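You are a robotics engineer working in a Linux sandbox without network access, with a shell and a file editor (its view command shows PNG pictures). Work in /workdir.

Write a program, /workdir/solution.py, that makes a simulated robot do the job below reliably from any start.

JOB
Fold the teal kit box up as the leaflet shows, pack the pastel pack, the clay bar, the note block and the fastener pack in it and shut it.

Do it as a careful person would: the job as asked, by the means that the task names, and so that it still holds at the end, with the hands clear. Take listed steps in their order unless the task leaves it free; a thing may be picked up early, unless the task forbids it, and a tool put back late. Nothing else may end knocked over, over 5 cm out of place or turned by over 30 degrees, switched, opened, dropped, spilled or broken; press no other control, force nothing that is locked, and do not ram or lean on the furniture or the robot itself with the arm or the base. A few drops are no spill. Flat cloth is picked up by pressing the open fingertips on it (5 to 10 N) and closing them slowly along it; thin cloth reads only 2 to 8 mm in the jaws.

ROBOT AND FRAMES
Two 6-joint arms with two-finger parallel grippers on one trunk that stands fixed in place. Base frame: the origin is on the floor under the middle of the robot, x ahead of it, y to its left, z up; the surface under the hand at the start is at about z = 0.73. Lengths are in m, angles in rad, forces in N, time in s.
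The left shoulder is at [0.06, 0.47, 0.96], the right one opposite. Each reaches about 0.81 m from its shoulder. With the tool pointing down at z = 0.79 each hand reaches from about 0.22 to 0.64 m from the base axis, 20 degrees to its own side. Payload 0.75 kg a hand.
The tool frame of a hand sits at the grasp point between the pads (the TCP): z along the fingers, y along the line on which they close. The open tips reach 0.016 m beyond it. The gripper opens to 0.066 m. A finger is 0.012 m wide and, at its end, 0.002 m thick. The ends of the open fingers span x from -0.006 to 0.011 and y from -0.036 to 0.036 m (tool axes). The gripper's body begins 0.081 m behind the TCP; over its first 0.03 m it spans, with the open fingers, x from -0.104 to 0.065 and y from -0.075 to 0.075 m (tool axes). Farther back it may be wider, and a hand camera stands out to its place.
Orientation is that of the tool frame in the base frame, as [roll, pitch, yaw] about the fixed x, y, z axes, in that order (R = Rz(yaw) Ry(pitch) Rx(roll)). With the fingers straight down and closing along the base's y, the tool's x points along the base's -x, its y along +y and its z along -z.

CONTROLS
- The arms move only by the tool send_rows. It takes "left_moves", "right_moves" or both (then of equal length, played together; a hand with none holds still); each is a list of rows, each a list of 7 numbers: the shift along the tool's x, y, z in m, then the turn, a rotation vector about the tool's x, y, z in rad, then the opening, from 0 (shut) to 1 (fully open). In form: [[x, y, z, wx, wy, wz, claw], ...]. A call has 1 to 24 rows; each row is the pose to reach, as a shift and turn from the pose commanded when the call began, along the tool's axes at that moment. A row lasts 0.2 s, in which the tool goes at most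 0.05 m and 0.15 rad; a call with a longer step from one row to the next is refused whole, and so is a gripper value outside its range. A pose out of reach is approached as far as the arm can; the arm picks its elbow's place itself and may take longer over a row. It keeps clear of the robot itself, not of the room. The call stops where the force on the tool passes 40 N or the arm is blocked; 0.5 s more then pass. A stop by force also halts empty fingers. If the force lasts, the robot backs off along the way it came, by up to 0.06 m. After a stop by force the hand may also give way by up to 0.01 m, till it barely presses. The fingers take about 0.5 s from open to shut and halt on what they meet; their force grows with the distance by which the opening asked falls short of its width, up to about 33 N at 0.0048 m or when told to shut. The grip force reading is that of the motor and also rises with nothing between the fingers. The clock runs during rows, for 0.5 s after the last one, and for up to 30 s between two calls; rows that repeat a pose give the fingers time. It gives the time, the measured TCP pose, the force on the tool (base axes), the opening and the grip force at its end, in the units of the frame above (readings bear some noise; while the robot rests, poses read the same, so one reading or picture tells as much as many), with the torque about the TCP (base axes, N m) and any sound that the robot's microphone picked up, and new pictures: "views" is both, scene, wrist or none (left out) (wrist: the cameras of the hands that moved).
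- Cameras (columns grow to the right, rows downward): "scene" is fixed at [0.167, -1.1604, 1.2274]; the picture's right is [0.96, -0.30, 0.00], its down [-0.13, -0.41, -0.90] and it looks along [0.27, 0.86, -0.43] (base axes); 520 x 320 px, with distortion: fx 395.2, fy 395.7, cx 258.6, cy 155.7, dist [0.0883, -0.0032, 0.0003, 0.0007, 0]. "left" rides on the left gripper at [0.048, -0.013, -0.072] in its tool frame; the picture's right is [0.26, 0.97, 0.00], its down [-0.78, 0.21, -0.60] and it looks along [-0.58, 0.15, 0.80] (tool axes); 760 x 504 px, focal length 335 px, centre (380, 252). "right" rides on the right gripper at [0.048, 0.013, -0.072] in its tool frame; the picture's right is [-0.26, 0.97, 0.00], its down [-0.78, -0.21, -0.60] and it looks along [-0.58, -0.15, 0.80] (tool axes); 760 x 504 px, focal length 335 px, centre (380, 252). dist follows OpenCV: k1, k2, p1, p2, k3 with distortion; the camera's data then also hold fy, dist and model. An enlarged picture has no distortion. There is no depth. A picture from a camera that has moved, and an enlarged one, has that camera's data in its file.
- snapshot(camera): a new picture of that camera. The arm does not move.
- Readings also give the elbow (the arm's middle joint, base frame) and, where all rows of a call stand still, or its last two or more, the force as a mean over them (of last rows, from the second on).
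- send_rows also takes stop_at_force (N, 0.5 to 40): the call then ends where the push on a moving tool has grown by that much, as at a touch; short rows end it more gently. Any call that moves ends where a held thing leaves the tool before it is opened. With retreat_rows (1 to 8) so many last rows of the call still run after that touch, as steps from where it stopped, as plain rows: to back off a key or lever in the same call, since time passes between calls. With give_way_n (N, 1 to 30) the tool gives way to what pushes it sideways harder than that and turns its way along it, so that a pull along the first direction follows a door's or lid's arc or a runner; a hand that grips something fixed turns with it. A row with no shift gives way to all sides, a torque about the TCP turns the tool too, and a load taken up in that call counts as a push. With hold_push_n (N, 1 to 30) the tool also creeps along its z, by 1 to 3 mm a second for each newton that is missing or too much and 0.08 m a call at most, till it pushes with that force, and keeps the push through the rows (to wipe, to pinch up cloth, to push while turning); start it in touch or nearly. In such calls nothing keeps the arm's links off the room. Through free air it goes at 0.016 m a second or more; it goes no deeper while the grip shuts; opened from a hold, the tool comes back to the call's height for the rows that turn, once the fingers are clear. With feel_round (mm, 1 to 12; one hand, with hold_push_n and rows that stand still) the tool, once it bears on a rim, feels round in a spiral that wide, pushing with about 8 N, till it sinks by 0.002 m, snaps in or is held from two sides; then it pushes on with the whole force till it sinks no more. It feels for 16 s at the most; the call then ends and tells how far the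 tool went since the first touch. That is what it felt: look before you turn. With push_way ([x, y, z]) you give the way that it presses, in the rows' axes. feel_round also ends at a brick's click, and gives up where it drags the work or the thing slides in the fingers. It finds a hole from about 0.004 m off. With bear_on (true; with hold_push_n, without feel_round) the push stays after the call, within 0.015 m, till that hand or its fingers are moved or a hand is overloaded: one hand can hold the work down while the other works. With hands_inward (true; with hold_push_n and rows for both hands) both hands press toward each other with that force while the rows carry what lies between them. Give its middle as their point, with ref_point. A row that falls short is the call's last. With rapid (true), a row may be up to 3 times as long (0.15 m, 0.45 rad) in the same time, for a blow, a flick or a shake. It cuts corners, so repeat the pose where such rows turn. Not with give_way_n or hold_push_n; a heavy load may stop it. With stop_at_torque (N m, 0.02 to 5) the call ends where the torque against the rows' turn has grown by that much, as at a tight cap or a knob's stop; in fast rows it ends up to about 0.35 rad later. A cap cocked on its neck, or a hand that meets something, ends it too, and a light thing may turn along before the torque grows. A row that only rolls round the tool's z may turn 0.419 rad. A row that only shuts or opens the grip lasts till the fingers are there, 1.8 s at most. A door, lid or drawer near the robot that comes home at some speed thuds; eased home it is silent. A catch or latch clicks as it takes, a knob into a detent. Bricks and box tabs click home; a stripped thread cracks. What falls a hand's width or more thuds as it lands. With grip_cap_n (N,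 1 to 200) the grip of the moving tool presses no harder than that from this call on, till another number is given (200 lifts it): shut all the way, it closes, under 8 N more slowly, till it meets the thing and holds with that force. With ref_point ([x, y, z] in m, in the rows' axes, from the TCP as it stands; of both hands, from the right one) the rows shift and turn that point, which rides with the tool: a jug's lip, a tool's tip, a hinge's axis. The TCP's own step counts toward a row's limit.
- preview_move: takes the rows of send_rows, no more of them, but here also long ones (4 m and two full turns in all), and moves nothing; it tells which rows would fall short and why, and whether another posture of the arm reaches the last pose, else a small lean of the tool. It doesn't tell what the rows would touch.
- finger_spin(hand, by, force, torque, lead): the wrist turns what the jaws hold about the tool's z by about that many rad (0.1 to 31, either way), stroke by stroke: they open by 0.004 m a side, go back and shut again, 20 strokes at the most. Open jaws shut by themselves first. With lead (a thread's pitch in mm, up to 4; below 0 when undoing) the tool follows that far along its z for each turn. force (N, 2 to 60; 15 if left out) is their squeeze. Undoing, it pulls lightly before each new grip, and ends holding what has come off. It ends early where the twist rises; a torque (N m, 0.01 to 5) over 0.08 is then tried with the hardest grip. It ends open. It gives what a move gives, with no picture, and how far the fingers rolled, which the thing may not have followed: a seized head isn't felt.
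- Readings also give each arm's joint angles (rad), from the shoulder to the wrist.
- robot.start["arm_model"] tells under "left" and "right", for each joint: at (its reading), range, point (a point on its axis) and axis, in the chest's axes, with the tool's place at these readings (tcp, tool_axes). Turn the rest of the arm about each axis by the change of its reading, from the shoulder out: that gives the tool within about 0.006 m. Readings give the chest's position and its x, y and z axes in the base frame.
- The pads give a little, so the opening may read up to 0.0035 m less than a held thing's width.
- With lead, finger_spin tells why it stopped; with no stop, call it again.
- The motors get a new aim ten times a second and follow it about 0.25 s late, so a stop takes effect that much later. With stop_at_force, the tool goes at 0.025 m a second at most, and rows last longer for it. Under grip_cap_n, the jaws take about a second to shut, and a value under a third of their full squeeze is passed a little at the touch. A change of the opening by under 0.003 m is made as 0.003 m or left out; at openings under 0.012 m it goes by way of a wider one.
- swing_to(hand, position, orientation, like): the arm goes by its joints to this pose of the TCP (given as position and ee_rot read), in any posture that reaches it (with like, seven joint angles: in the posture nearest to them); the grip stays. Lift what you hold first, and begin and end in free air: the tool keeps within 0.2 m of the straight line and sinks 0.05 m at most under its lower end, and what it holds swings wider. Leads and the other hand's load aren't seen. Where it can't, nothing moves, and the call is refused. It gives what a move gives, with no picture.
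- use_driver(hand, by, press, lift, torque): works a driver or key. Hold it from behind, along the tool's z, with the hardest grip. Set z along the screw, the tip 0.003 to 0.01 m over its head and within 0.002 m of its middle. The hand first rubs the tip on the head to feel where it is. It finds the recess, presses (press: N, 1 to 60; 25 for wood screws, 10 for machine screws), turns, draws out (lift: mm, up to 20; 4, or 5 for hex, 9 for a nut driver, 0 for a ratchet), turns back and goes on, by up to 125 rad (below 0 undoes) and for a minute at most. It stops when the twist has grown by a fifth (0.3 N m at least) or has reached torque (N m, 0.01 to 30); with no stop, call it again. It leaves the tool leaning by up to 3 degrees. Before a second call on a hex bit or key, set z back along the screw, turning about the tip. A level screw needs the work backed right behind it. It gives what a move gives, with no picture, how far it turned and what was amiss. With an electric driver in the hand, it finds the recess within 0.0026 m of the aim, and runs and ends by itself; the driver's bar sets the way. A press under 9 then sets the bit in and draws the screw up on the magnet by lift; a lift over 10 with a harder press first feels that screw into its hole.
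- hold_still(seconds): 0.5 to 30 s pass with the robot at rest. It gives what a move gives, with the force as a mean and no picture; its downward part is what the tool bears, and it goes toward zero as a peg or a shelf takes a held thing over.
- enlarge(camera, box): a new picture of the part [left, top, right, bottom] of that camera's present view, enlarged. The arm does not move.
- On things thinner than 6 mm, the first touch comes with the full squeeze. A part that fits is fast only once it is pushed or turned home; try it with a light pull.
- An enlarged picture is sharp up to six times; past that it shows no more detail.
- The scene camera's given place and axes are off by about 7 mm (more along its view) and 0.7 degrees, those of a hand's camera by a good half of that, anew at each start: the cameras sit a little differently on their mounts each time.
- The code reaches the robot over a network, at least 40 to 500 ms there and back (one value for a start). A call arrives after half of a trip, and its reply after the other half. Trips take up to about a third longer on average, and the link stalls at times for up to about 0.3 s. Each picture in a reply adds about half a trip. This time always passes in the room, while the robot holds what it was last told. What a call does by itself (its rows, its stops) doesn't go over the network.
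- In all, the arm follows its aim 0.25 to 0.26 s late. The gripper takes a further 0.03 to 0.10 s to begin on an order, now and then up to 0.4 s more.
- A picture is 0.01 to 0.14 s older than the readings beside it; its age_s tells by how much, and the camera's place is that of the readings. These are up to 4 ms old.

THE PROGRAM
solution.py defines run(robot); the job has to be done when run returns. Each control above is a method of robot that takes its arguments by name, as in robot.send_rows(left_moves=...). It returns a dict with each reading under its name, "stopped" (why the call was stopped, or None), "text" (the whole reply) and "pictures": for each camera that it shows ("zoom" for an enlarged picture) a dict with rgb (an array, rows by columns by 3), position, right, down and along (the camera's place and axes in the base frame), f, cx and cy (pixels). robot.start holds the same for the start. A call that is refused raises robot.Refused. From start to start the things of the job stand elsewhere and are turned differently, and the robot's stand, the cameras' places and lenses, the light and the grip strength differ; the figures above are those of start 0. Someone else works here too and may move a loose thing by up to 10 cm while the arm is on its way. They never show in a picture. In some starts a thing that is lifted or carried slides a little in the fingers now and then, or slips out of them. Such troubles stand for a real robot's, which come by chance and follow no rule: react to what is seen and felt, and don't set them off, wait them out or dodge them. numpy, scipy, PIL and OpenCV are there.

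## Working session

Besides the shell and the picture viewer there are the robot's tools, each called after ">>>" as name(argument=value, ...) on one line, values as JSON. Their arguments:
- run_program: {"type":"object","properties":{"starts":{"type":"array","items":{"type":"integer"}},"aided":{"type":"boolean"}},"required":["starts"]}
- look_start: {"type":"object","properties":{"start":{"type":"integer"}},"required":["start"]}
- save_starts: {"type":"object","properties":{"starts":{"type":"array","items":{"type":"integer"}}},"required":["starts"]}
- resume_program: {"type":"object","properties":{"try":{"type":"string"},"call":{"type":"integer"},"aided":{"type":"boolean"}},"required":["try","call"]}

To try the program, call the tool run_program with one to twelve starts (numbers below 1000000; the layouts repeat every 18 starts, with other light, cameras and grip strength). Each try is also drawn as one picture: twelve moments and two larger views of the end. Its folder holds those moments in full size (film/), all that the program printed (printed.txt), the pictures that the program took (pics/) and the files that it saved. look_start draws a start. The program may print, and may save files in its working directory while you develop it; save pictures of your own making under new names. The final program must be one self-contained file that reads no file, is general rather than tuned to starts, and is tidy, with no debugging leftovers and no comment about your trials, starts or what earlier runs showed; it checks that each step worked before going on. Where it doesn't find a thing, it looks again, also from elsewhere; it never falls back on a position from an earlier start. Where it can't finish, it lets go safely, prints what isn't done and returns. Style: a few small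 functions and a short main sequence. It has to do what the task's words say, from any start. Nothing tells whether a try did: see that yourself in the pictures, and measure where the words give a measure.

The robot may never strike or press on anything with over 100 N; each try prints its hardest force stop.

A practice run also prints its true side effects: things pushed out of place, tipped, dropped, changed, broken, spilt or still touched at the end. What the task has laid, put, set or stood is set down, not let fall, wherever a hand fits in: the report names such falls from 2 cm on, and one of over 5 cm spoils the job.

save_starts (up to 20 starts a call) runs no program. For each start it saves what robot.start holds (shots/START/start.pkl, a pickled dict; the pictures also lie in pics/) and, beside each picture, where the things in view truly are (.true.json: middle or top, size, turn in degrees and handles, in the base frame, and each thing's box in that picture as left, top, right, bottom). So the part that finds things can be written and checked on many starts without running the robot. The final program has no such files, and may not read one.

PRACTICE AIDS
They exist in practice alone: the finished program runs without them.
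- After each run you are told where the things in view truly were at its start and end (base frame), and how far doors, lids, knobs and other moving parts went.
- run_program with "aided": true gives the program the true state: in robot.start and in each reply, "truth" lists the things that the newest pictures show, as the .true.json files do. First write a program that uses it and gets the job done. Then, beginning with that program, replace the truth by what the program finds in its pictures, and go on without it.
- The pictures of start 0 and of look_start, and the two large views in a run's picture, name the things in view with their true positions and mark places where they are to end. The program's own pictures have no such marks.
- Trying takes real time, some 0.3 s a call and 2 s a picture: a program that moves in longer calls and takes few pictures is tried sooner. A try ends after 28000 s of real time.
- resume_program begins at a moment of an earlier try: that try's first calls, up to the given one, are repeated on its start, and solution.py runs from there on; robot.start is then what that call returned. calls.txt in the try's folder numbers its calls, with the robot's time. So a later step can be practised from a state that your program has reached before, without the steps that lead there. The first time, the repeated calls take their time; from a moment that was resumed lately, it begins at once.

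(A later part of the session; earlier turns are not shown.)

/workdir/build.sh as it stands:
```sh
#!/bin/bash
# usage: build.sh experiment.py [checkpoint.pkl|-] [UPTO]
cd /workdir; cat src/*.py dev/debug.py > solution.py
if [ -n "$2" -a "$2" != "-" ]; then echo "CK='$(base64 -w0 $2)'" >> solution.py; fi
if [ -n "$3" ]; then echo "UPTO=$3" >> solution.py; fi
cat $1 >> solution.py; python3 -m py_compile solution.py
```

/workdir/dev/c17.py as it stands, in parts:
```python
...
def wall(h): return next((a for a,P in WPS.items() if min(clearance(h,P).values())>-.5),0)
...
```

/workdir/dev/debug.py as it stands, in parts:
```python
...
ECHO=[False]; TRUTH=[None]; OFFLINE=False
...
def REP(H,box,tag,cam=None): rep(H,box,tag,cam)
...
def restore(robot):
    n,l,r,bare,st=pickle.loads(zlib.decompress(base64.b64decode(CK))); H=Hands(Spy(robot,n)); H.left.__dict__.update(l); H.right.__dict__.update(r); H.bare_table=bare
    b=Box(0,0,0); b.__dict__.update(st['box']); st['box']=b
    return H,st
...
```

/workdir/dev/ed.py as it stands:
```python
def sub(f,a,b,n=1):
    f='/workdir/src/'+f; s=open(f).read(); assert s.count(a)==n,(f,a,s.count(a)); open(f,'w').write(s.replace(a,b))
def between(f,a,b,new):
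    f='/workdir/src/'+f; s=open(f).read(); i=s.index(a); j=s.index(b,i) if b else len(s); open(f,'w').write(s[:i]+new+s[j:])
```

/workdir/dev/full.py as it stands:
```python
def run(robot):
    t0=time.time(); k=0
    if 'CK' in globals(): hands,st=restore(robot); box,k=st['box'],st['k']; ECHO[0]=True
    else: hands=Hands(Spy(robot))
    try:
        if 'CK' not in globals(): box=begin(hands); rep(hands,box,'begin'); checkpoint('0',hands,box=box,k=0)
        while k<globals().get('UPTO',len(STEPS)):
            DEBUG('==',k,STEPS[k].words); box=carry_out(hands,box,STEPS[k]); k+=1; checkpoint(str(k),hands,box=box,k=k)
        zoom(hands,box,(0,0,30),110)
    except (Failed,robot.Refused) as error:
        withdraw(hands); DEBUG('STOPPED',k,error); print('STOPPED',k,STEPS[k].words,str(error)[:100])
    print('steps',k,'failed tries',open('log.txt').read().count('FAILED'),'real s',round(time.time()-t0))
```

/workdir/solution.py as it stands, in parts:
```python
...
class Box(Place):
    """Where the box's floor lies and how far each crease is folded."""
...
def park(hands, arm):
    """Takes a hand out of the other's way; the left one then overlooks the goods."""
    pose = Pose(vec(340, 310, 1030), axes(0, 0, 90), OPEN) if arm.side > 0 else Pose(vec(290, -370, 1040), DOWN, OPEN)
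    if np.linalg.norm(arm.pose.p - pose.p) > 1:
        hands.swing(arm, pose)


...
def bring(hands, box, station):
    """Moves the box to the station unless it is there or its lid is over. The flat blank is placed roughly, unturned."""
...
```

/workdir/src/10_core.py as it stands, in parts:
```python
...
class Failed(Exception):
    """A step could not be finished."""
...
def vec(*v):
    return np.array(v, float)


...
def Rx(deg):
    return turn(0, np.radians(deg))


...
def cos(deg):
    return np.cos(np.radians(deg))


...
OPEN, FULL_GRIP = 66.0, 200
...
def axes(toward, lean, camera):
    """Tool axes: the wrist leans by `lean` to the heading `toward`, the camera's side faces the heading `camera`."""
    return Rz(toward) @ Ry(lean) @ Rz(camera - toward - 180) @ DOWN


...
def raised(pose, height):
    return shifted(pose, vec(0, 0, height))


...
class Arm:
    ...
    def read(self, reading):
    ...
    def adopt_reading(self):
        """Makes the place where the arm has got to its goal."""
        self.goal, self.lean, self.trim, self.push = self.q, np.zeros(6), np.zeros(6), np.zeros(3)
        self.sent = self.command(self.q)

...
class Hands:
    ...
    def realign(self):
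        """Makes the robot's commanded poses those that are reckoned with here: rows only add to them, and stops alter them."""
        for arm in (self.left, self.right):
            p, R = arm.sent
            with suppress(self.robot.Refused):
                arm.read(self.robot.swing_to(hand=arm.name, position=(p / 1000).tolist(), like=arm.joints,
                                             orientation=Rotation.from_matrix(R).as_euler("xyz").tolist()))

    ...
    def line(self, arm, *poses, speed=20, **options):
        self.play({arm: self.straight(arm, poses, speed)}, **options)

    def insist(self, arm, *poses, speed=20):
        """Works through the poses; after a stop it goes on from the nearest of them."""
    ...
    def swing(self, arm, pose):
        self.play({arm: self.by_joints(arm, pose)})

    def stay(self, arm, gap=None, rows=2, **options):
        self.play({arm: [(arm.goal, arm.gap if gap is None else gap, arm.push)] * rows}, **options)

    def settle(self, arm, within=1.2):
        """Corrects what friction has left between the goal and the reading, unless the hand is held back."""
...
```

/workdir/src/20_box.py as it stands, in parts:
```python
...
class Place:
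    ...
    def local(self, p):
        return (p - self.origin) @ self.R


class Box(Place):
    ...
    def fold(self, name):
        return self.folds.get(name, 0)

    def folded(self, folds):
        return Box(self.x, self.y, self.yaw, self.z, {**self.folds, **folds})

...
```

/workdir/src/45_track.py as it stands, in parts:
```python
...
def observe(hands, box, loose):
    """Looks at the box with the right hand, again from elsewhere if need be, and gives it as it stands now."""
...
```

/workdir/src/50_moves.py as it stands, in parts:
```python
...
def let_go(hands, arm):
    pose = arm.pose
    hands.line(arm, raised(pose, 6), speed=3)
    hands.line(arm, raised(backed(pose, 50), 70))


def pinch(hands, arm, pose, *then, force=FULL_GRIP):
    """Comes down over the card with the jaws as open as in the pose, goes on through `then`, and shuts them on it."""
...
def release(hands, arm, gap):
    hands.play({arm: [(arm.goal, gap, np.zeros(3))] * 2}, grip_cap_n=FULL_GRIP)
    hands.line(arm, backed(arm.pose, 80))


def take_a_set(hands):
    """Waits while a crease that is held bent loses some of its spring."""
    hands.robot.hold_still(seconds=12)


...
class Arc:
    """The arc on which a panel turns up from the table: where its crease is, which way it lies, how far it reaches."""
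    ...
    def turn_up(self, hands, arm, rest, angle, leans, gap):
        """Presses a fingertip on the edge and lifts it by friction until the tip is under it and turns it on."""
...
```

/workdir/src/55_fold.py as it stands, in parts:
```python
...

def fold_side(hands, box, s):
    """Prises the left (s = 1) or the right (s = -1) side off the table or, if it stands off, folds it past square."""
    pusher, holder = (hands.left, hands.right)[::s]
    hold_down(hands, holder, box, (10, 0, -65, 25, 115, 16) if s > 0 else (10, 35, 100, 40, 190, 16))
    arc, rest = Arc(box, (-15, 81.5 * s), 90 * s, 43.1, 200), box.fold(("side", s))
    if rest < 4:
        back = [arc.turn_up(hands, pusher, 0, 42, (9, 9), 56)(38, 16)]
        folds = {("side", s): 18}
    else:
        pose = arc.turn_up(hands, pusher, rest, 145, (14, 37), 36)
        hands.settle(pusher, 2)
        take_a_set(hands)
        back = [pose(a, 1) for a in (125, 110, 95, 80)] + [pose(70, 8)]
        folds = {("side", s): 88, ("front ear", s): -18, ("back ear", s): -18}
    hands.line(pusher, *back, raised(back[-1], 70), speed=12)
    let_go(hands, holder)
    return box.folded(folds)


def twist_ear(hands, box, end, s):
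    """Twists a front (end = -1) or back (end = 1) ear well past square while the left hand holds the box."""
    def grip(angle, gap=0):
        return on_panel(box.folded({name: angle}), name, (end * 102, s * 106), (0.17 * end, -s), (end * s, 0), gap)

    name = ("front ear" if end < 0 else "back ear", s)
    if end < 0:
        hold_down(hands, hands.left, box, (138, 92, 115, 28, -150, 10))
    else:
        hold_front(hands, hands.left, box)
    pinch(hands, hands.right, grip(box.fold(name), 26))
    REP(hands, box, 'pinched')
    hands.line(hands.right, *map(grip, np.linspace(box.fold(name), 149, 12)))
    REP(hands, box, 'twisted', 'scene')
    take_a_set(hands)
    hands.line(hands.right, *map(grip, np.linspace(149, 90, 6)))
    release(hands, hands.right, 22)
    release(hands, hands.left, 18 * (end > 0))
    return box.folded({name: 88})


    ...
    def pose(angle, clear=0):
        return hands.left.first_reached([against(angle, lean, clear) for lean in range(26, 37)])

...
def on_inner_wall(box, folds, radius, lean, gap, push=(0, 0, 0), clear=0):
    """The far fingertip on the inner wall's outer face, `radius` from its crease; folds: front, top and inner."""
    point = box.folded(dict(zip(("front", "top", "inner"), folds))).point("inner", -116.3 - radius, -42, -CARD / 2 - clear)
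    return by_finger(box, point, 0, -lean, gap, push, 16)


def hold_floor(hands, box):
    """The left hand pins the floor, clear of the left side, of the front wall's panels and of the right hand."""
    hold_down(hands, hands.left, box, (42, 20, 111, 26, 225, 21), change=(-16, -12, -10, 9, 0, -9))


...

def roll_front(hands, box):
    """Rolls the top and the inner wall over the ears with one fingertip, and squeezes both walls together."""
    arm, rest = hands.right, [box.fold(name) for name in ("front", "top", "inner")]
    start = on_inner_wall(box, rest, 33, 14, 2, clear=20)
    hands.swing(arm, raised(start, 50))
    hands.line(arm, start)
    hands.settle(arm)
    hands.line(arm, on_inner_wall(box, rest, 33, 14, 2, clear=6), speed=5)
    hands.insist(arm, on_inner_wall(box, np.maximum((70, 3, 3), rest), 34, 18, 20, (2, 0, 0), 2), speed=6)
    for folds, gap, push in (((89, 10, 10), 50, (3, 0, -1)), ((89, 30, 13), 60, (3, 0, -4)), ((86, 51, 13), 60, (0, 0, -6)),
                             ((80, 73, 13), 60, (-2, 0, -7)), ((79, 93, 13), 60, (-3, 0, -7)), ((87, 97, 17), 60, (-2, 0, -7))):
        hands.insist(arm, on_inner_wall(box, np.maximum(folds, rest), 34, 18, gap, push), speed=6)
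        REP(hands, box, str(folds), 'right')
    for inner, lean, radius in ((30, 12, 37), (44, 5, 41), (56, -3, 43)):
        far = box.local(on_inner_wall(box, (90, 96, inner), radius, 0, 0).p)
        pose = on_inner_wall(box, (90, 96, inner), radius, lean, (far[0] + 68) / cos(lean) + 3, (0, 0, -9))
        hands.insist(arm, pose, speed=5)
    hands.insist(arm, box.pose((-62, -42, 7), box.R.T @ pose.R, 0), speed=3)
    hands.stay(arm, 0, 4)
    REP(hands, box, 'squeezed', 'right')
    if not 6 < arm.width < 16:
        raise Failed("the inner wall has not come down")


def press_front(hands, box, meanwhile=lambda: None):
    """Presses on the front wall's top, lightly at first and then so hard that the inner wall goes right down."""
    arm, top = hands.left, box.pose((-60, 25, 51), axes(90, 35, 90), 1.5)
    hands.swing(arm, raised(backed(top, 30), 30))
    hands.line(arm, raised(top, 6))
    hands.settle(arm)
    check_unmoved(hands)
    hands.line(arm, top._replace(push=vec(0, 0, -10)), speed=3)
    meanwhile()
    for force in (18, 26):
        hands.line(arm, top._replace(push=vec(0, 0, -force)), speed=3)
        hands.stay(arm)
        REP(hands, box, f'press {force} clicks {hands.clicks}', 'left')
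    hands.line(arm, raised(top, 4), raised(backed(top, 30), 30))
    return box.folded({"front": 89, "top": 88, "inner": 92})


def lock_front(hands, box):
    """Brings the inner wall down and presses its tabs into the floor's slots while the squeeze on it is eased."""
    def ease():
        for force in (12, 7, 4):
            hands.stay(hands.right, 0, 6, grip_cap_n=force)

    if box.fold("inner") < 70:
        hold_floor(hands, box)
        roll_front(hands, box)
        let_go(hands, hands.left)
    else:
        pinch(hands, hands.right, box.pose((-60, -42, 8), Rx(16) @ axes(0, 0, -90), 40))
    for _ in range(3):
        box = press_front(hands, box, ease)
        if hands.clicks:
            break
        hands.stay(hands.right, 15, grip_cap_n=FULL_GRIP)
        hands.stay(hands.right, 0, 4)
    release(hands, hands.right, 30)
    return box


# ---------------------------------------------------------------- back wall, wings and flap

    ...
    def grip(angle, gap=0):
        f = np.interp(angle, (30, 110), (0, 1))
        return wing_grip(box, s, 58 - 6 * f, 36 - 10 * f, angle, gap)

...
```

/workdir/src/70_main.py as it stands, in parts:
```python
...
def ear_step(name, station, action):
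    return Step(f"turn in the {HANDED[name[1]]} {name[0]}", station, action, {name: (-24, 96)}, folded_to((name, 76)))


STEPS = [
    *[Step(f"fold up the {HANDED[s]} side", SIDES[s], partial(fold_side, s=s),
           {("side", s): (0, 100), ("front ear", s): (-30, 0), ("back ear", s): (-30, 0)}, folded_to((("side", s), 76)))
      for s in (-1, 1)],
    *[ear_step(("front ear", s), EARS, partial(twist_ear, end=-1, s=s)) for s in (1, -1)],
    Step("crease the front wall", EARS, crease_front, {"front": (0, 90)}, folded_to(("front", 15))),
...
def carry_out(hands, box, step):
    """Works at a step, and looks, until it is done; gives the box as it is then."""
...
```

>>> resume_program(try="067_start3", call=365, aided=true)

```text
start 3: the program ran to its end; ended at 701 s after 49 calls; force stops 0; side effects: none; picture: runs/069_start3/film.png
truly, at the start (base frame, m): teal kit box middle [0.324, -0.123, 0.731], turned -85.0 degrees; pastel pack middle [0.394, 0.191, 0.747], turned -97.0 degrees; teal kit box inside top [0.326, -0.123, 0.733], turned -85.0 degrees; clay bar middle [0.305, 0.203, 0.748], turned -97.0 degrees; note block middle [0.381, 0.089, 0.747], turned -97.0 degrees; fastener pack middle [0.292, 0.101, 0.748], turned -97.0 degrees; school goods board middle [0.344, 0.152, 0.734], turned -97.0 degrees; teal kit box left back ear middle [0.402, -0.013, 0.731], turned to 0.0 degrees (shut 90.0, open 0.0); teal kit box back wall middle [0.412, -0.115, 0.731], turned to -0.0 degrees (shut 90.0, open 0.0); teal kit box left side middle [0.314, -0.021, 0.731], turned to 0.0 degrees (shut 90.0, open 0.0); teal kit box front wall middle [0.236, -0.132, 0.731], turned to -0.0 degrees (shut 90.0, open 0.0); teal kit box right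 side middle [0.334, -0.226, 0.731], turned to 0.0 degrees (shut 90.0, open 0.0); teal kit box left lid wing middle [0.489, -0.014, 0.731], turned to 0.0 degrees (shut 90.0, open 0.0); teal kit box left front ear middle [0.224, -0.03, 0.731], turned to -0.0 degrees (shut 90.0, open 0.0); teal kit box right back ear middle [0.421, -0.217, 0.731], turned to 0.0 degrees (shut 90.0, open 0.0); teal kit box right front ear middle [0.244, -0.235, 0.731], turned to -0.0 degrees (shut 90.0, open 0.0)
truly, at the end (base frame, m): teal kit box middle [0.377, -0.101, 0.731], turned -86.0 degrees; pastel pack middle [0.394, 0.191, 0.747], turned -97.0 degrees; teal kit box inside top [0.378, -0.101, 0.733], turned -86.0 degrees; clay bar middle [0.305, 0.203, 0.748], turned -97.0 degrees; note block middle [0.381, 0.089, 0.747], turned -97.0 degrees; fastener pack middle [0.292, 0.101, 0.748], turned -97.0 degrees; teal kit box right front ear middle [0.317, -0.16, 0.754], turned to 89.5 degrees (shut 90.0, open 0.0); teal kit box wall top middle [0.313, -0.105, 0.775], turned to 79.3 degrees (shut 90.0, open 0.0); teal kit box right side middle [0.382, -0.183, 0.753], turned to 88.7 degrees (shut 90.0, open 0.0); teal kit box inner wall middle [0.317, -0.105, 0.755], turned to 99.5 degrees (shut 90.0, open 0.0); teal kit box front wall middle [0.31, -0.106, 0.753], turned to 89.4 degrees (shut 90.0, open 0.0); teal kit box left side middle [0.371, -0.02, 0.753], turned to 88.7 degrees (shut 90.0, open 0.0); teal kit box right back ear middle [0.469, -0.183, 0.753], turned to -12.8 degrees (shut 90.0, open 0.0); teal kit box left back ear middle [0.458, -0.008, 0.753], turned to -13.8 degrees (shut 90.0, open 0.0); teal kit box back wall middle [0.465, -0.096, 0.731], turned to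 0.0 degrees (shut 90.0, open 0.0); school goods board middle [0.344, 0.152, 0.734], turned -97.0 degrees
truly, parts that move: teal kit box left back ear turns from 90 (shut) to 0 (open) degrees: 0 at the start, -13.8 to 0 on the way, -13.8 at the end; teal kit box back wall turns from 90 (shut) to 0 (open) degrees: -0 at the start, -0.1 to 1 on the way, 0 at the end; teal kit box left side turns from 90 (shut) to 0 (open) degrees: 0 at the start, 0 to 88.7 on the way, 88.7 at the end; teal kit box front wall turns from 90 (shut) to 0 (open) degrees: -0 at the start, -0 to 90.7 on the way, 89.4 at the end; teal kit box right side turns from 90 (shut) to 0 (open) degrees: 0 at the start, 0 to 88.7 on the way, 88.7 at the end; teal kit box left lid wing turns from 90 (shut) to 0 (open) degrees: 0 at the start, 0 to 0 on the way, 0 at the end; teal kit box left front ear turns from 90 (shut) to 0 (open) degrees: -0 at the start, -0 to 92.8 on the way, 89.5 at the end; teal kit box right back ear turns from 90 (shut) to 0 (open) degrees: 0 at the start, -12.8 to 0 on the way, -12.8 at the end
[380] (89, 10, 10): front=91 inner=9 LBE=-14 LFE=90 LS=87 RBE=-13 RFE=90 RS=86 top=11 box(-3 -2 -0 y-1 t0) |l 42 21 4 e -0 1 0 F -4 7 28 w0.0 g0 |r -81 -42 74 e -1 -2 -2 F -9 -5 3 w49.3 g0
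[382] (89, 30, 13): inner=13 top=32 box(-3 -2 -0 y0 t0) |l 42 21 4 e 0 1 0 F -4 7 28 w0.0 g0 |r -71 -42 65 e 0 -3 -3 F -6 -4 6 w59.8 g0
[384] (86, 51, 13): RFE=92 top=50 box(-3 -2 -0 y0 t0) |l 42 21 4 e 0 1 0 F -4 7 29 w0.0 g0 |r -66 -42 55 e -1 -3 -4 F -3 -3 7 w60.5 g1
[386] (80, 73, 13): top=68 box(-3 -2 -0 y0 t0) |l 42 21 4 e 0 1 0 F -3 8 30 w0.0 g0 |r -65 -42 45 e -1 -3 -3 F 1 -0 6 w60.5 g1
[388] (79, 93, 13): inner=38 LFE=92 RS=87 top=77 box(-3 -2 -0 y0 t0) |l 42 21 4 e 0 1 0 F -4 5 30 w0.0 g0 |r -66 -42 30 e -3 -3 -5 F -2 -3 8 w60.5 g1
[390] (87, 97, 17): inner=53 box(-3 -2 -0 y0 t0) |l 42 21 4 e 0 1 0 F -3 6 30 w0.0 g0 |r -63 -41 19 e -5 -2 -5 F -2 -2 7 w60.5 g1
[396] squeezed: inner=111 LFE=90 RFE=90 top=69 box(-3 -2 -0 y0 t0) |l 42 21 4 e 0 1 0 F -2 4 29 w0.0 g0 |r -63 -48 5 e -1 -6 -2 F 1 -4 -3 w8.8 g32
   ! 406 heard: click, click
[407] press 18 clicks 2: inner=100 LS=89 top=80 box(-2 1 1 y0 t0) |l -60 24 49 e -0 -1 -2 F -0 1 19 w0.7 g0 |r -62 -45 7 e -0 -3 -0 F 3 2 -5 w9.5 g4
[410] press 26 clicks 2:  box(-2 1 1 y0 t0) |l -60 24 49 e -0 -1 -2 F -1 2 28 w0.7 g0 |r -62 -45 7 e -0 -3 -0 F 3 1 -6 w9.5 g4
[414] end:  box(-3 3 -0 y0 t0) |l -59 43 105 e 1 1 -0 F 4 -8 -3 w1.0 g0 |r -60 -65 83 e -2 -1 -1 F 2 2 -5 w30.4 g0
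```

```bash
cd /workdir && grep -h "fold up the .* side:\|turned: .*[LR]S=1[34]" runs/067_start*/log.txt runs/065_start*/log.txt | grep "S=[0-9][0-9][0-9]\|S=[89][0-9]" | sed 's/box.*//' | paste - - | cut -c1-150; sed -i 's/^        take_a_set(hands)\n        back/XX/' src/55_fold.py; cat > /tmp/e4.py <<'E'
exec(open('dev/ed.py').read())
f='55_fold.py' if 'def fold_side' in open('src/55_fold.py').read() else '50_moves.py'
sub(f,'''        pose = arc.turn_up(hands, pusher, rest, 145, (14, 37), 36)
        hands.settle(pusher, 2)
        take_a_set(hands)
''','''        pose = arc.turn_up(hands, pusher, rest, 150, (14, 38), 36)
        hands.settle(pusher, 2)
        REP(hands, box, 'settled', 'scene')
        take_a_set(hands)
        REP(hands, box, 'set', 'scene')
''')
E
python3 /tmp/e4.py; ./build.sh dev/full.py runs/067_start3/ck_0.pkl 7
```

```text
[116] turned: RBE=-17 RFE=-17 RS=143 	[131] fold up the right side: RBE=-19 RFE=-19 RS=89 
[187] turned: LBE=-9 LFE=-9 LS=139 	[202] fold up the left side: LS=86 
[116] turned: RBE=-16 RFE=-16 RS=143 	[131] fold up the right side: RBE=-12 RFE=-12 RS=86 
[184] turned: LBE=-7 LFE=-7 LS=139 	[197] fold up the left side: LBE=-12 LFE=-12 LS=87 
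[96] turned: RBE=-12 RFE=-12 RS=141 	[109] fold up the right side: RS=87 
[194] turned: LBE=-8 LFE=-8 LS=140 	[207] fold up the left side: LBE=-14 LFE=-14 LS=88 
[118] turned: RBE=-11 RFE=-11 RS=141 	[131] fold up the right side: RS=86 
[187] turned: LBE=-11 LFE=-11 LS=141 	[199] fold up the left side: LS=87 
[113] turned: RBE=-17 RFE=-17 RS=143 	[126] fold up the right side: RBE=-19 RFE=-19 RS=89 
[179] turned: LBE=-12 LFE=-12 LS=141 	[192] fold up the left side: LBE=-23 LFE=-23 LS=90 
[96] turned: RBE=-15 RFE=-15 RS=142 	[109] fold up the right side: RBE=-18 RFE=-18 RS=88 
[162] turned: LBE=-13 LFE=-13 LS=141 	[175] fold up the left side: LBE=-15 LFE=-15 LS=88 
[111] turned: RBE=-9 RFE=-9 RS=140 	[126] fold up the right side: RBE=-11 RFE=-11 RS=86 
[182] turned: LBE=-10 LFE=-10 LS=140 	[197] fold up the left side: LS=85 
[113] turned: RBE=-13 RFE=-13 RS=142 	[127] fold up the right side: RS=88 
[186] turned: LBE=-11 LFE=-11 LS=140 	[201] fold up the left side: LS=86 
[96] turned: RBE=-12 RFE=-12 RS=141 	[109] fold up the right side: RBE=-19 RFE=-19 RS=89 
[171] turned: LBE=-7 LFE=-7 LS=139 	[184] fold up the left side: LBE=-10 LFE=-10 LS=86 
[114] turned: RBE=-9 RFE=-9 RS=140 	[129] fold up the right side: RBE=-13 RFE=-13 RS=87 
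[186] turned: LBE=-13 LFE=-13 LS=142 	[199] fold up the left side: LBE=-30 LFE=-29 LS=92 
```

>>> resume_program(try="067_start3", call=58, aided=true)

```text
start 3: the program ran to its end; ended at 598 s after 309 calls; force stops 0; side effects: none; picture: runs/070_start3/film.png
truly, at the start (base frame, m): teal kit box middle [0.324, -0.123, 0.731], turned -85.0 degrees; pastel pack middle [0.394, 0.191, 0.747], turned -97.0 degrees; teal kit box inside top [0.326, -0.123, 0.733], turned -85.0 degrees; clay bar middle [0.305, 0.203, 0.748], turned -97.0 degrees; note block middle [0.381, 0.089, 0.747], turned -97.0 degrees; fastener pack middle [0.292, 0.101, 0.748], turned -97.0 degrees; school goods board middle [0.344, 0.152, 0.734], turned -97.0 degrees; teal kit box left back ear middle [0.402, -0.013, 0.731], turned to 0.0 degrees (shut 90.0, open 0.0); teal kit box back wall middle [0.412, -0.115, 0.731], turned to -0.0 degrees (shut 90.0, open 0.0); teal kit box left side middle [0.314, -0.021, 0.731], turned to 0.0 degrees (shut 90.0, open 0.0); teal kit box front wall middle [0.236, -0.132, 0.731], turned to -0.0 degrees (shut 90.0, open 0.0); teal kit box right side middle [0.334, -0.226, 0.731], turned to 0.0 degrees (shut 90.0, open 0.0); teal kit box left lid wing middle [0.489, -0.014, 0.731], turned to 0.0 degrees (shut 90.0, open 0.0); teal kit box left front ear middle [0.224, -0.03, 0.731], turned to -0.0 degrees (shut 90.0, open 0.0); teal kit box right back ear middle [0.421, -0.217, 0.731], turned to 0.0 degrees (shut 90.0, open 0.0); teal kit box right front ear middle [0.244, -0.235, 0.731], turned to -0.0 degrees (shut 90.0, open 0.0)
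truly, at the end (base frame, m): teal kit box middle [0.373, -0.105, 0.732], turned -89.0 degrees; pastel pack middle [0.394, 0.191, 0.747], turned -97.0 degrees; teal kit box inside top [0.375, -0.105, 0.733], turned -89.0 degrees; clay bar middle [0.305, 0.203, 0.748], turned -97.0 degrees; note block middle [0.381, 0.089, 0.747], turned -97.0 degrees; fastener pack middle [0.292, 0.101, 0.748], turned -97.0 degrees; teal kit box left front ear middle [0.309, -0.052, 0.752], turned to 88.7 degrees (shut 90.0, open 0.0); teal kit box inner wall middle [0.235, -0.107, 0.733], turned to 0.7 degrees (shut 90.0, open 0.0); teal kit box wall top middle [0.26, -0.106, 0.732], turned to 1.2 degrees (shut 90.0, open 0.0); teal kit box front wall middle [0.285, -0.106, 0.732], turned to 0.8 degrees (shut 90.0, open 0.0); teal kit box left side middle [0.372, -0.024, 0.753], turned to 92.1 degrees (shut 90.0, open 0.0); teal kit box right front ear middle [0.291, -0.204, 0.754], turned to -41.4 degrees (shut 90.0, open 0.0); teal kit box right side middle [0.374, -0.185, 0.753], turned to 94.2 degrees (shut 90.0, open 0.0); teal kit box left back ear middle [0.454, -0.007, 0.753], turned to -38.7 degrees (shut 90.0, open 0.0); school goods board middle [0.344, 0.152, 0.734], turned -97.0 degrees; teal kit box back wall middle [0.461, -0.103, 0.732], turned to -0.0 degrees (shut 90.0, open 0.0)
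truly, parts that move: teal kit box left back ear turns from 90 (shut) to 0 (open) degrees: 0 at the start, -69.9 to 0.3 on the way, -38.7 at the end; teal kit box back wall turns from 90 (shut) to 0 (open) degrees: -0 at the start, -5.5 to 0.3 on the way, -0 at the end; teal kit box left side turns from 90 (shut) to 0 (open) degrees: 0 at the start, 0 to 157.9 on the way, 92.1 at the end; teal kit box front wall turns from 90 (shut) to 0 (open) degrees: -0 at the start, -0 to 1.8 on the way, 0.8 at the end; teal kit box right side turns from 90 (shut) to 0 (open) degrees: 0 at the start, 0 to 159.1 on the way, 94.2 at the end; teal kit box left lid wing turns from 90 (shut) to 0 (open) degrees: 0 at the start, -0.3 to 0.2 on the way, -0 at the end; teal kit box left front ear turns from 90 (shut) to 0 (open) degrees: -0 at the start, -69.9 to 148.9 on the way, 88.7 at the end; teal kit box right back ear turns from 90 (shut) to 0 (open) degrees: 0 at the start, -73.7 to 0.1 on the way, -41.4 at the end
t0)
  bring 314.0 -124.9 -0.2 to 310 -125
[202] turned: LBE=-16 LFE=-16 LS=143 box(-4 -0 -0 y0 t0) |l -16 46 30 e -1 2 2 F -2 11 18 w36.4 g1 |r 7 -0 4 e -3 -0 0 F -6 -7 26 w1.0 g0
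[204] settled: LBE=-34 LFE=-34 LS=149 box(-4 -0 -0 y0 t0) |l -16 44 28 e -1 0 -0 F -5 16 19 w36.0 g0 |r 7 -1 4 e -3 -1 0 F -6 -6 27 w1.0 g0
[206] set: LBE=-70 LFE=-70 LS=158 box(-3 -0 -0 y0 t0) |l -16 44 28 e -1 0 -0 F -5 16 19 w36.0 g0 |r 7 -1 4 e -3 -1 0 F -6 -6 27 w1.0 g0
  fit6: 315.3 -124.2 -0.0 LS=95 LFE=-24 LBE=-41 n=247/299
[219] fold up the left side: LBE=-39 LFE=-39 LS=94 box(-4 -2 1 y0 t0)
checkpoint 2 at call 219
== 2 turn in the left front ear
  bring 315.3 -124.2 -0.0 to 375 -102
  fit7: 377.0 -103.9 -0.3  n=281/343
  bring 377.0 -103.9 -0.3 to 375 -102
[251] pinched: back=-6 front=2 LFE=-23 LS=92 lid=4 box(-1 -1 2 y-1 t1) |l 138 91 5 e -0 -1 1 F -4 5 15 w1.4 g0 |r -100 98 29 e -1 2 2 F -0 -1 5 w1.8 g32
[254] twisted: LFE=148 box(-1 -2 2 y-2 t1) |l 138 90 5 e 0 -2 1 F -5 5 16 w1.0 g0 |r -25 58 28 e 5 -2 4 F 5 6 -2 w1.8 g33
  fit8: 376.7 -105.6 -1.4 LFE=88 n=263/343
[270] turn in the left front ear: back=-1 LFE=89 lid=1? box(-2 -1 1 y-1 t0)
checkpoint 3 at call 270
== 3 turn in the right front ear
  bring 376.7 -105.6 -1.4 to 375 -102
  FAILED turn in the right front ear the right hand cannot reach [ 293. -191.  842.]
  fit9: 376.4 -105.9 -0.9 RFE=-41 n=266/342
[289] turn in the right front ear:  box(-1 -1 1 y-0 t0)
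  bring 376.4 -105.9 -0.9 to 375 -102
  FAILED turn in the right front ear the right hand cannot reach [ 293. -191.  842.]
  fit10: 376.0 -105.7 -0.5 RFE=-41 n=266/334
[308] turn in the right front ear:  box(-1 -1 1 y-1 t0)
  bring 376.0 -105.7 -0.5 to 375 -102
  FAILED turn in the right front ear the right hand cannot reach [ 294. -192.  842.]
  fit11: 376.0 -105.5 -0.1 RFE=-42 n=277/338
[327] turn in the right front ear:  box(-1 -1 1 y0 t0)
  bring 376.0 -105.5 -0.1 to 375 -102
  FAILED turn in the right front ear the right hand cannot reach [ 294. -192.  842.]
  fit12: 375.7 -104.6 0.6 RFE=-41 n=264/333
[346] turn in the right front ear:  box(-2 -1 -0 y-1 t0)
  bring 375.7 -104.6 0.6 to 375 -102
  FAILED turn in the right front ear the right hand cannot reach [ 295. -193.  842.]
  fit13: 374.5 -103.7 1.2 RFE=-41 n=264/328
[365] turn in the right front ear:  box(-2 -1 1 y-0 t0)
STOPPED 3 the right hand cannot reach [ 295. -193.  842.]
STOPPED 3 turn in the right front ear the right hand cannot reach [ 295. -193.  842.]
steps 3 failed tries 5 real s 251
```

```bash
cd /workdir && cat > /tmp/e5.py <<'E'
exec(open('dev/ed.py').read())
F='55_fold.py'; M='50_moves.py'
sub(F,'rest, 150, (14, 38), 36)','rest, 147, (14, 37), 36)')
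sub(F,"        REP(hands, box, 'settled', 'scene')\n","")
sub(F,'''    pinch(hands, hands.right, grip(box.fold(name), 26))
    REP(hands, box, 'pinched')
    hands.line(hands.right, *map(grip, np.linspace(box.fold(name), 149, 12)))
''','''    rest = max(box.fold(name), -18)
    pinch(hands, hands.right, grip(box.fold(name), 26)._replace(R=grip(rest).R))
    REP(hands, box, 'pinched')
    hands.line(hands.right, *map(grip, np.linspace(rest, 149, 12)))
''')
sub('70_main.py','("front ear", s): (-30, 0), ("back ear", s): (-30, 0)','("front ear", s): (-42, 0), ("back ear", s): (-42, 0)')
sub('70_main.py','{name: (-24, 96)}','{name: (-42, 96)}')
between(F,'def roll_front','def press_front','''def astride(box, top, inner, radius, lean, push=(0, 0, 0)):
    """The far fingertip on the inner wall, with the near finger just behind the upright front wall."""
    far = box.local(on_inner_wall(box, (90, top, inner), radius, 0, 0).p)
    return on_inner_wall(box, (90, top, inner), radius, lean, (far[0] + 68) / cos(lean) + 3, push)


def roll_over(hands, box):
    """Pushes the front wall upright by the inner wall and rolls that over the ears, all with one fingertip."""
    arm, rest = hands.right, [box.fold(name) for name in ("front", "top", "inner")]
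    start = on_inner_wall(box, rest, 33, 14, 2, clear=20)
    hands.swing(arm, raised(start, 50))
    hands.line(arm, start)
    hands.settle(arm)
    hands.line(arm, on_inner_wall(box, rest, 33, 14, 2, clear=6), speed=5)
    hands.insist(arm, on_inner_wall(box, np.maximum((70, 3, 3), rest), 34, 18, 20, (2, 0, 0), 2), speed=6)
    for folds, gap, push in (((89, 10, 10), 50, (3, 0, -1)), ((89, 30, 13), 60, (3, 0, -4)), ((88, 50, 13), 60, (1, 0, -6)),
                             ((86, 68, 13), 60, (0, 0, -7)), ((86, 85, 13), 60, (-1, 0, -7)), ((88, 96, 17), 60, (-2, 0, -7))):
        hands.insist(arm, on_inner_wall(box, np.maximum(folds, rest), 34, 18, gap, push), speed=6)
        REP(hands, box, str(folds), 'right')


def roll_again(hands, box):
    """For a wall that is curled over already: the near finger raises it and the far one comes down on it."""
    Arc(box, (-66.5, -42), 180, 45, 260, tilt=16).turn_up(hands, hands.right, box.fold("front"), 88, (8, 24), OPEN)
    hands.insist(hands.right, astride(box, 57, 10, 41, 28)._replace(gap=OPEN), astride(box, 57, 10, 38, 28),
                 astride(box, 75, 15, 37, 24, (0, 0, -4)), astride(box, 90, 18, 36, 18, (0, 0, -7)), speed=5)
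    REP(hands, box, 'again', 'right')


def squeeze_front(hands, box):
    """Takes the inner wall down between the fingers and squeezes it against the front wall."""
    arm = hands.right
    hands.insist(arm, *[astride(box, 96, inner, radius, lean, (0, 0, -9))
                        for inner, radius, lean in ((30, 37, 12), (44, 41, 5), (56, 43, -3))], speed=5)
    hands.insist(arm, arm.pose._replace(p=box.origin + box.R @ vec(-62, -42, 7), gap=0, push=np.zeros(3)), speed=3)
    hands.stay(arm, 0, 4)
    REP(hands, box, 'squeezed', 'right')
    if not 6 < arm.width < 16:
        raise Failed("the inner wall has not come down")


''')
between(F,'    if box.fold("inner") < 70:','# ---------------------------------------------------------------- back wall','''    if box.fold("front") > 75 and box.fold("inner") > 70:
        pinch(hands, hands.right, box.pose((-60, -42, 8), Rx(16) @ axes(0, 0, -90), 40))
    else:
        hold_floor(hands, box)
        (roll_over if box.fold("top") + box.fold("inner") < 70 else roll_again)(hands, box)
        squeeze_front(hands, box)
        let_go(hands, hands.left)
    for _ in range(3):
        pressed = press_front(hands, box, ease)
        if hands.clicks:
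            break
        hands.stay(hands.right, 15, grip_cap_n=FULL_GRIP)
        hands.stay(hands.right, 0, 4)
    release(hands, hands.right, 30)
    return pressed if hands.clicks else box.folded({"front": 52, "top": 40, "inner": 68})


''')
E
python3 /tmp/e5.py; cat >> dev/debug.py <<'E'
def restore_at(robot):
    H,st=restore(robot)
    for a in (H.left,H.right): a.read(robot.start); a.gap=a.width; a.adopt_reading()
    H.bare_table=None; H.realign(); return H,st
E
cat > dev/e52.py <<'E'
def run(robot):
    hands,st=restore_at(robot); box=st['box']; ECHO[0]=True; step=STEPS[6]
    box=observe(hands,box.folded({"front": 52, "top": 40, "inner": 68}),step.loose)
    carry_out(hands,box,step)
E
./build.sh dev/e52.py runs/067_start3/ck_6.pkl; grep -n "def \|^# ---" src/50_moves.py | tail -12
```

```text
94:    def __init__(self, box, crease, toward, reach, moment, tilt=0):
98:    def along(self, angle):
101:    def pose(self, angle, depth, lean, gap, push=(0, 0, 0), clear=0):
107:    def turn_up(self, hands, arm, rest, angle, leans, gap):
111:        def pose(a, clear=0):
131:# ---------------------------------------------------------------- moving the box
137:def free_y(box, room, obstacles):
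144:def lies_flat(box):
148:def slide(hands, box, goal):
152:        def press(b, drag=np.zeros(3)):
163:        def grip(b, gap=0):
171:def bring(hands, box, station):
```

>>> resume_program(try="067_start3", call=421, aided=true)

```text
start 3: the program crashed; ended at 1040 s after 207 calls; force stops 0; side effects: none; picture: runs/071_start3/film.png
truly, at the start (base frame, m): teal kit box middle [0.324, -0.123, 0.731], turned -85.0 degrees; pastel pack middle [0.394, 0.191, 0.747], turned -97.0 degrees; teal kit box inside top [0.326, -0.123, 0.733], turned -85.0 degrees; clay bar middle [0.305, 0.203, 0.748], turned -97.0 degrees; note block middle [0.381, 0.089, 0.747], turned -97.0 degrees; fastener pack middle [0.292, 0.101, 0.748], turned -97.0 degrees; school goods board middle [0.344, 0.152, 0.734], turned -97.0 degrees; teal kit box left back ear middle [0.402, -0.013, 0.731], turned to 0.0 degrees (shut 90.0, open 0.0); teal kit box back wall middle [0.412, -0.115, 0.731], turned to -0.0 degrees (shut 90.0, open 0.0); teal kit box left side middle [0.314, -0.021, 0.731], turned to 0.0 degrees (shut 90.0, open 0.0); teal kit box front wall middle [0.236, -0.132, 0.731], turned to -0.0 degrees (shut 90.0, open 0.0); teal kit box right side middle [0.334, -0.226, 0.731], turned to 0.0 degrees (shut 90.0, open 0.0); teal kit box left lid wing middle [0.489, -0.014, 0.731], turned to 0.0 degrees (shut 90.0, open 0.0); teal kit box left front ear middle [0.224, -0.03, 0.731], turned to -0.0 degrees (shut 90.0, open 0.0); teal kit box right back ear middle [0.421, -0.217, 0.731], turned to 0.0 degrees (shut 90.0, open 0.0); teal kit box right front ear middle [0.244, -0.235, 0.731], turned to -0.0 degrees (shut 90.0, open 0.0)
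truly, at the end (base frame, m): teal kit box middle [0.377, -0.104, 0.731], turned -81.0 degrees; pastel pack middle [0.394, 0.191, 0.747], turned -97.0 degrees; teal kit box inside top [0.378, -0.104, 0.733], turned -81.0 degrees; clay bar middle [0.305, 0.203, 0.748], turned -97.0 degrees; note block middle [0.381, 0.089, 0.747], turned -97.0 degrees; fastener pack middle [0.292, 0.101, 0.748], turned -97.0 degrees; teal kit box inner wall middle [0.302, -0.116, 0.782], turned to 70.3 degrees (shut 90.0, open 0.0); teal kit box wall top middle [0.284, -0.119, 0.769], turned to 28.7 degrees (shut 90.0, open 0.0); teal kit box left front ear middle [0.305, -0.058, 0.756], turned to 88.7 degrees (shut 90.0, open 0.0); teal kit box front wall middle [0.298, -0.117, 0.749], turned to 51.9 degrees (shut 90.0, open 0.0); teal kit box left side middle [0.363, -0.021, 0.753], turned to 84.2 degrees (shut 90.0, open 0.0); teal kit box right front ear middle [0.322, -0.169, 0.754], turned to 88.7 degrees (shut 90.0, open 0.0); teal kit box right side middle [0.39, -0.186, 0.753], turned to 86.8 degrees (shut 90.0, open 0.0); teal kit box left back ear middle [0.448, -0.002, 0.752], turned to -13.7 degrees (shut 90.0, open 0.0); teal kit box back wall middle [0.464, -0.09, 0.732], turned to 0.0 degrees (shut 90.0, open 0.0); teal kit box right back ear middle [0.476, -0.177, 0.753], turned to -12.7 degrees (shut 90.0, open 0.0)
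truly, parts that move: teal kit box left back ear turns from 90 (shut) to 0 (open) degrees: 0 at the start, -13.8 to 0 on the way, -13.7 at the end; teal kit box back wall turns from 90 (shut) to 0 (open) degrees: -0 at the start, -0.4 to 0.7 on the way, 0 at the end; teal kit box left side turns from 90 (shut) to 0 (open) degrees: 0 at the start, 0 to 87.9 on the way, 84.2 at the end; teal kit box front wall turns from 90 (shut) to 0 (open) degrees: -0 at the start, -0 to 90.8 on the way, 51.9 at the end; teal kit box right side turns from 90 (shut) to 0 (open) degrees: 0 at the start, 0 to 87.9 on the way, 86.8 at the end; teal kit box left lid wing turns from 90 (shut) to 0 (open) degrees: 0 at the start, 0 to 0 on the way, 0 at the end; teal kit box left front ear turns from 90 (shut) to 0 (open) degrees: -0 at the start, -0 to 104.7 on the way, 88.7 at the end; teal kit box right back ear turns from 90 (shut) to 0 (open) degrees: 0 at the start, -12.8 to 0 on the way, -12.7 at the end
89 LS=83 top=28 box(-5 -1 1 y-1 t0)
  bring 381.6 -104.8 6.6 to 375 -104
[481] turned: front=91 LFE=93 RFE=96 box(-2 -3 -0 y0 t0) |l 43 21 4 e 1 1 0 F -1 5 27 w0.0 g0 |r -35 -50 42 e 3 -5 -2 F -1 3 -3 w66.1 g0
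[483] again: front=61 LFE=89 RFE=89 top=34 box(-2 -3 -0 y0 t0) |l 44 21 4 e 2 1 0 F -2 5 27 w0.3 g0 |r -54 -46 19 e -6 -6 -9 F -5 -4 3 w48.3 g0
[487] squeezed: front=70 inner=101 LFE=98 LS=88 top=16 box(-2 -3 -0 y0 t0) |l 43 21 4 e 1 1 0 F -2 5 28 w0.0 g0 |r -60 -43 6 e 2 -1 -1 F 7 3 -5 w37.1 g32
  FAILED lock the front wall the inner wall has not come down
  fit5: 382.6 -104.1 7.9 front=48 top=32 inner=68 n=469/517
[501] lock the front wall: front=52 inner=70 LFE=89 LS=84 top=28 box(-5 -2 1 y-1 t0)
  bring 382.6 -104.1 7.9 to 375 -104
[517] turned: front=91 LFE=93 RFE=94 box(-4 -3 -0 y0 t0) |l 41 19 4 e -1 -1 0 F -0 2 26 w0.3 g0 |r -37 -49 44 e 2 -3 -1 F -3 1 -2 w66.1 g0
[519] again: front=62 LFE=89 RFE=89 box(-4 -3 -0 y0 t0) |l 41 19 4 e -1 -1 0 F -1 3 28 w0.3 g0 |r -57 -45 19 e -9 -5 -9 F -5 -4 3 w47.9 g0
[523] squeezed: front=73 inner=80 top=15 box(-4 -3 -0 y0 t0) |l 41 19 4 e -1 -1 0 F -1 5 27 w0.7 g0 |r -63 -44 5 e -1 -2 -2 F 6 3 -7 w33.9 g31
  FAILED lock the front wall the inner wall has not come down
  fit6: 382.3 -103.7 8.4 front=49 top=32 inner=69 n=458/502
[537] lock the front wall: front=52 inner=70 top=28 box(-4 -1 1 y-0 t0)
  bring 382.3 -103.7 8.4 to 375 -104
[552] turned: front=91 LFE=92 RFE=92 box(-2 -3 -0 y1 t0) |l 44 20 4 e 2 -0 0 F -2 6 28 w0.0 g0 |r -36 -49 42 e 3 -4 -2 F -2 2 -2 w66.1 g0
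[554] again: front=60 LFE=89 RFE=89 top=32 box(-2 -3 -0 y1 t0) |l 44 19 4 e 2 -1 0 F -3 7 30 w0.0 g0 |r -58 -45 19 e -10 -5 -9 F -5 -2 2 w47.6 g0
[558] squeezed: front=70 inner=86 top=18 box(-2 -3 -0 y1 t0) |l 45 19 4 e 3 -1 0 F -3 8 30 w0.0 g0 |r -64 -44 6 e -2 -2 -1 F 5 2 -6 w35.3 g33
  FAILED lock the front wall the inner wall has not come down
  fit7: 381.3 -102.3 9.6 front=49 top=32 inner=69 n=461/506
[572] lock the front wall: front=52 inner=70 top=29 box(-4 -2 -0 y-1 t0)
Traceback (most recent call last):
  File "solution.py", line 1668, in run
    carry_out(hands,box,step)
    ~~~~~~~~~^^^^^^^^^^^^^^^^
  File "solution.py", line 1566, in carry_out
    raise Failed(reason)
<run_path>.Failed: the inner wall has not come down
```

```bash
cd /workdir && cat > /tmp/e6.py <<'E'
exec(open('dev/ed.py').read())
F='55_fold.py'
between(F,'''        REP(hands, box, str(folds), 'right')
''','def press_front','''        REP(hands, box, str(folds), 'right')
    hands.insist(arm, *[astride(box, 96, inner, radius, lean, (0, 0, -9))
                        for inner, radius, lean in ((30, 37, 12), (44, 41, 5), (56, 43, -3))], speed=5)


def roll_again(hands, box):
    """For a wall that is curled over already: the near finger raises it and the far one comes down on it."""
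    Arc(box, (-66.5, -42), 180, 45, 200, tilt=16).turn_up(hands, hands.right, box.fold("front"), 84, (8, 22), OPEN)
    for top, inner, lean, push in ((40, 42, 28, (3, 0, 0)), (57, 60, 22, (3, 0, -3)), (68, 72, 13, (2, 0, -6)), (78, 82, 2, (1, 0, -7))):
        hands.insist(hands.right, astride(box, top, inner, 28, lean, push), speed=5)
        REP(hands, box, 'again', 'right')


def squeeze_front(hands, box):
    """Squeezes the inner wall against the front wall, low down."""
    arm = hands.right
    hands.insist(arm, box.pose((-62, -42, 7), Rx(16) @ axes(0, 3, -90), 0), speed=3)
    hands.stay(arm, 0, 4)
    REP(hands, box, 'squeezed', 'right')
    if not 6 < arm.width < 16:
        raise Failed("the inner wall has not come down")


''')
E
python3 /tmp/e6.py; cat > dev/e52.py <<'E'
def run(robot):
    hands,st=restore_at(robot); box=st['box']; ECHO[0]=True; step=STEPS[6]
    box=observe(hands,box.folded({"front": 52, "top": 40, "inner": 68}),step.loose)
    box=bring(hands,box,step.station); park(hands,hands.right)
    try: lock_front(hands,box)
    except Failed as e: print(e)
E
./build.sh dev/e52.py runs/067_start3/ck_6.pkl; python3 - <<'E'
exec(open('/workdir/solution.py').read())
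b=Box(0,0,0,0); print(on_inner_wall(b,(90,96,56),43,-3,0).R.round(2)); print((Rx(16) @ axes(0, 3, -90)).round(2))
E
```

```text
[[ 0.  -1.  -0.1]
 [-1.  -0.   0.3]
 [-0.3  0.1 -1. ]]
[[ 0.  -1.  -0.1]
 [-1.  -0.   0.3]
 [-0.3  0.1 -1. ]]
```

>>> resume_program(try="067_start3", call=421, aided=true)

```text
start 3: the program ran to its end; ended at 788 s after 66 calls; force stops 1, the hardest at 42 N; side effects: kit box is still touched; kit box right front ear is still touched; kit box inner is still touched; picture: runs/072_start3/film.png
truly, at the start (base frame, m): teal kit box middle [0.324, -0.123, 0.731], turned -85.0 degrees; pastel pack middle [0.394, 0.191, 0.747], turned -97.0 degrees; teal kit box inside top [0.326, -0.123, 0.733], turned -85.0 degrees; clay bar middle [0.305, 0.203, 0.748], turned -97.0 degrees; note block middle [0.381, 0.089, 0.747], turned -97.0 degrees; fastener pack middle [0.292, 0.101, 0.748], turned -97.0 degrees; school goods board middle [0.344, 0.152, 0.734], turned -97.0 degrees; teal kit box left back ear middle [0.402, -0.013, 0.731], turned to 0.0 degrees (shut 90.0, open 0.0); teal kit box back wall middle [0.412, -0.115, 0.731], turned to -0.0 degrees (shut 90.0, open 0.0); teal kit box left side middle [0.314, -0.021, 0.731], turned to 0.0 degrees (shut 90.0, open 0.0); teal kit box front wall middle [0.236, -0.132, 0.731], turned to -0.0 degrees (shut 90.0, open 0.0); teal kit box right side middle [0.334, -0.226, 0.731], turned to 0.0 degrees (shut 90.0, open 0.0); teal kit box left lid wing middle [0.489, -0.014, 0.731], turned to 0.0 degrees (shut 90.0, open 0.0); teal kit box left front ear middle [0.224, -0.03, 0.731], turned to -0.0 degrees (shut 90.0, open 0.0); teal kit box right back ear middle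 [0.421, -0.217, 0.731], turned to 0.0 degrees (shut 90.0, open 0.0); teal kit box right front ear middle [0.244, -0.235, 0.731], turned to -0.0 degrees (shut 90.0, open 0.0)
truly, at the end (base frame, m): teal kit box middle [0.378, -0.107, 0.731], turned -86.0 degrees; pastel pack middle [0.394, 0.191, 0.747], turned -97.0 degrees; teal kit box inside top [0.38, -0.107, 0.733], turned -86.0 degrees; clay bar middle [0.305, 0.203, 0.748], turned -97.0 degrees; note block middle [0.381, 0.089, 0.747], turned -97.0 degrees; fastener pack middle [0.292, 0.101, 0.748], turned -97.0 degrees; teal kit box right front ear middle [0.319, -0.167, 0.755], turned to 90.2 degrees (shut 90.0, open 0.0); teal kit box inner wall middle [0.288, -0.113, 0.743], turned to 122.1 degrees (shut 90.0, open 0.0); teal kit box front wall middle [0.291, -0.113, 0.736], turned to 10.8 degrees (shut 90.0, open 0.0); teal kit box back wall middle [0.466, -0.102, 0.731], turned to 0.3 degrees (shut 90.0, open 0.0); teal kit box wall top middle [0.268, -0.115, 0.743], turned to 53.5 degrees (shut 90.0, open 0.0); teal kit box left side middle [0.373, -0.025, 0.753], turned to 87.9 degrees (shut 90.0, open 0.0); teal kit box left back ear middle [0.459, -0.014, 0.752], turned to -13.8 degrees (shut 90.0, open 0.0); teal kit box right side middle [0.384, -0.19, 0.753], turned to 86.5 degrees (shut 90.0, open 0.0); teal kit box left front ear middle [0.311, -0.057, 0.754], turned to 88.9 degrees (shut 90.0, open 0.0); teal kit box right back ear middle [0.471, -0.19, 0.752], turned to -12.8 degrees (shut 90.0, open 0.0)
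truly, parts that move: teal kit box left back ear turns from 90 (shut) to 0 (open) degrees: 0 at the start, -13.8 to 0 on the way, -13.8 at the end; teal kit box back wall turns from 90 (shut) to 0 (open) degrees: -0 at the start, -0.4 to 0.3 on the way, 0.3 at the end; teal kit box left side turns from 90 (shut) to 0 (open) degrees: 0 at the start, 0 to 89.4 on the way, 87.9 at the end; teal kit box front wall turns from 90 (shut) to 0 (open) degrees: -0 at the start, -0.4 to 53.4 on the way, 10.8 at the end; teal kit box right side turns from 90 (shut) to 0 (open) degrees: 0 at the start, 0 to 88.8 on the way, 86.5 at the end; teal kit box left lid wing turns from 90 (shut) to 0 (open) degrees: 0 at the start, 0 to 0 on the way, 0 at the end; teal kit box left front ear turns from 90 (shut) to 0 (open) degrees: -0 at the start, -0 to 88.9 on the way, 88.9 at the end; teal kit box right back ear turns from 90 (shut) to 0 (open) degrees: 0 at the start, -12.8 to 0 on the way, -12.8 at the end
  fit1: 378.2 -124.2 1.9 front=50 top=25 inner=42 LS=88 n=415/441
  bring 378.2 -124.2 1.9 to 375 -104
  fit2: 381.2 -105.0 4.3  n=416/470
  bring 381.2 -105.0 4.3 to 375 -104
[414] (89, 10, 10): front=53 inner=74 LBE=-14 LFE=88 LS=88 RBE=-13 RFE=88 RS=87 top=37 box(-4 -2 -0 y-0 t0) |l 40 20 4 e -2 0 0 F -1 4 28 w0.7 g0 |r -52 -43 58 e 5 -3 1 F -6 -4 4 w49.7 g0
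[416] (89, 30, 13): front=39 inner=83 RFE=84 top=41 box(-4 -2 -0 y-0 t0) |l 40 20 4 e -2 0 0 F -1 4 27 w0.7 g0 |r -57 -43 52 e 4 -4 -2 F 1 1 6 w59.5 g0
   ! 417 stopped in row 3 (right hand): the force on the tool passed its limit at 42 N (the readings are from after the stop); the commande
[421] (88, 50, 13): front=22 inner=64 LFE=82 LS=89 top=66 box(-4 -2 -0 y-1 t0) |l 41 20 4 e -1 0 0 F -4 6 29 w0.3 g0 |r -62 -42 44 e -5 -2 2 F -15 -13 27 w60.5 g2
[423] (86, 68, 13): front=2 inner=108 LFE=89 RFE=89 top=57 box(-3 -2 -0 y-1 t0) |l 41 20 4 e -1 0 0 F -4 10 29 w0.7 g0 |r -67 -42 24 e -8 -2 -6 F -1 1 5 w59.8 g0
[425] (86, 85, 13): front=-0 inner=127 box(-3 -2 -0 y-1 t0) |l 41 20 4 e -1 0 0 F -4 8 29 w0.7 g0 |r -67 -42 17 e -5 -2 -3 F -4 -3 14 w59.2 g0
[427] (88, 96, 17):  box(-3 -2 -0 y-1 t0) |l 41 20 4 e -1 -0 0 F -3 7 28 w0.3 g0 |r -67 -42 17 e -1 -2 5 F -11 -11 37 w59.2 g0
[431] squeezed: front=11 inner=122 top=54 box(-3 -2 -0 y-0 t0) |l 42 20 4 e -0 -0 0 F -3 5 28 w0.3 g0 |r -63 -38 8 e -1 4 1 F 6 6 -7 w1.8 g33
the inner wall has not come down
```

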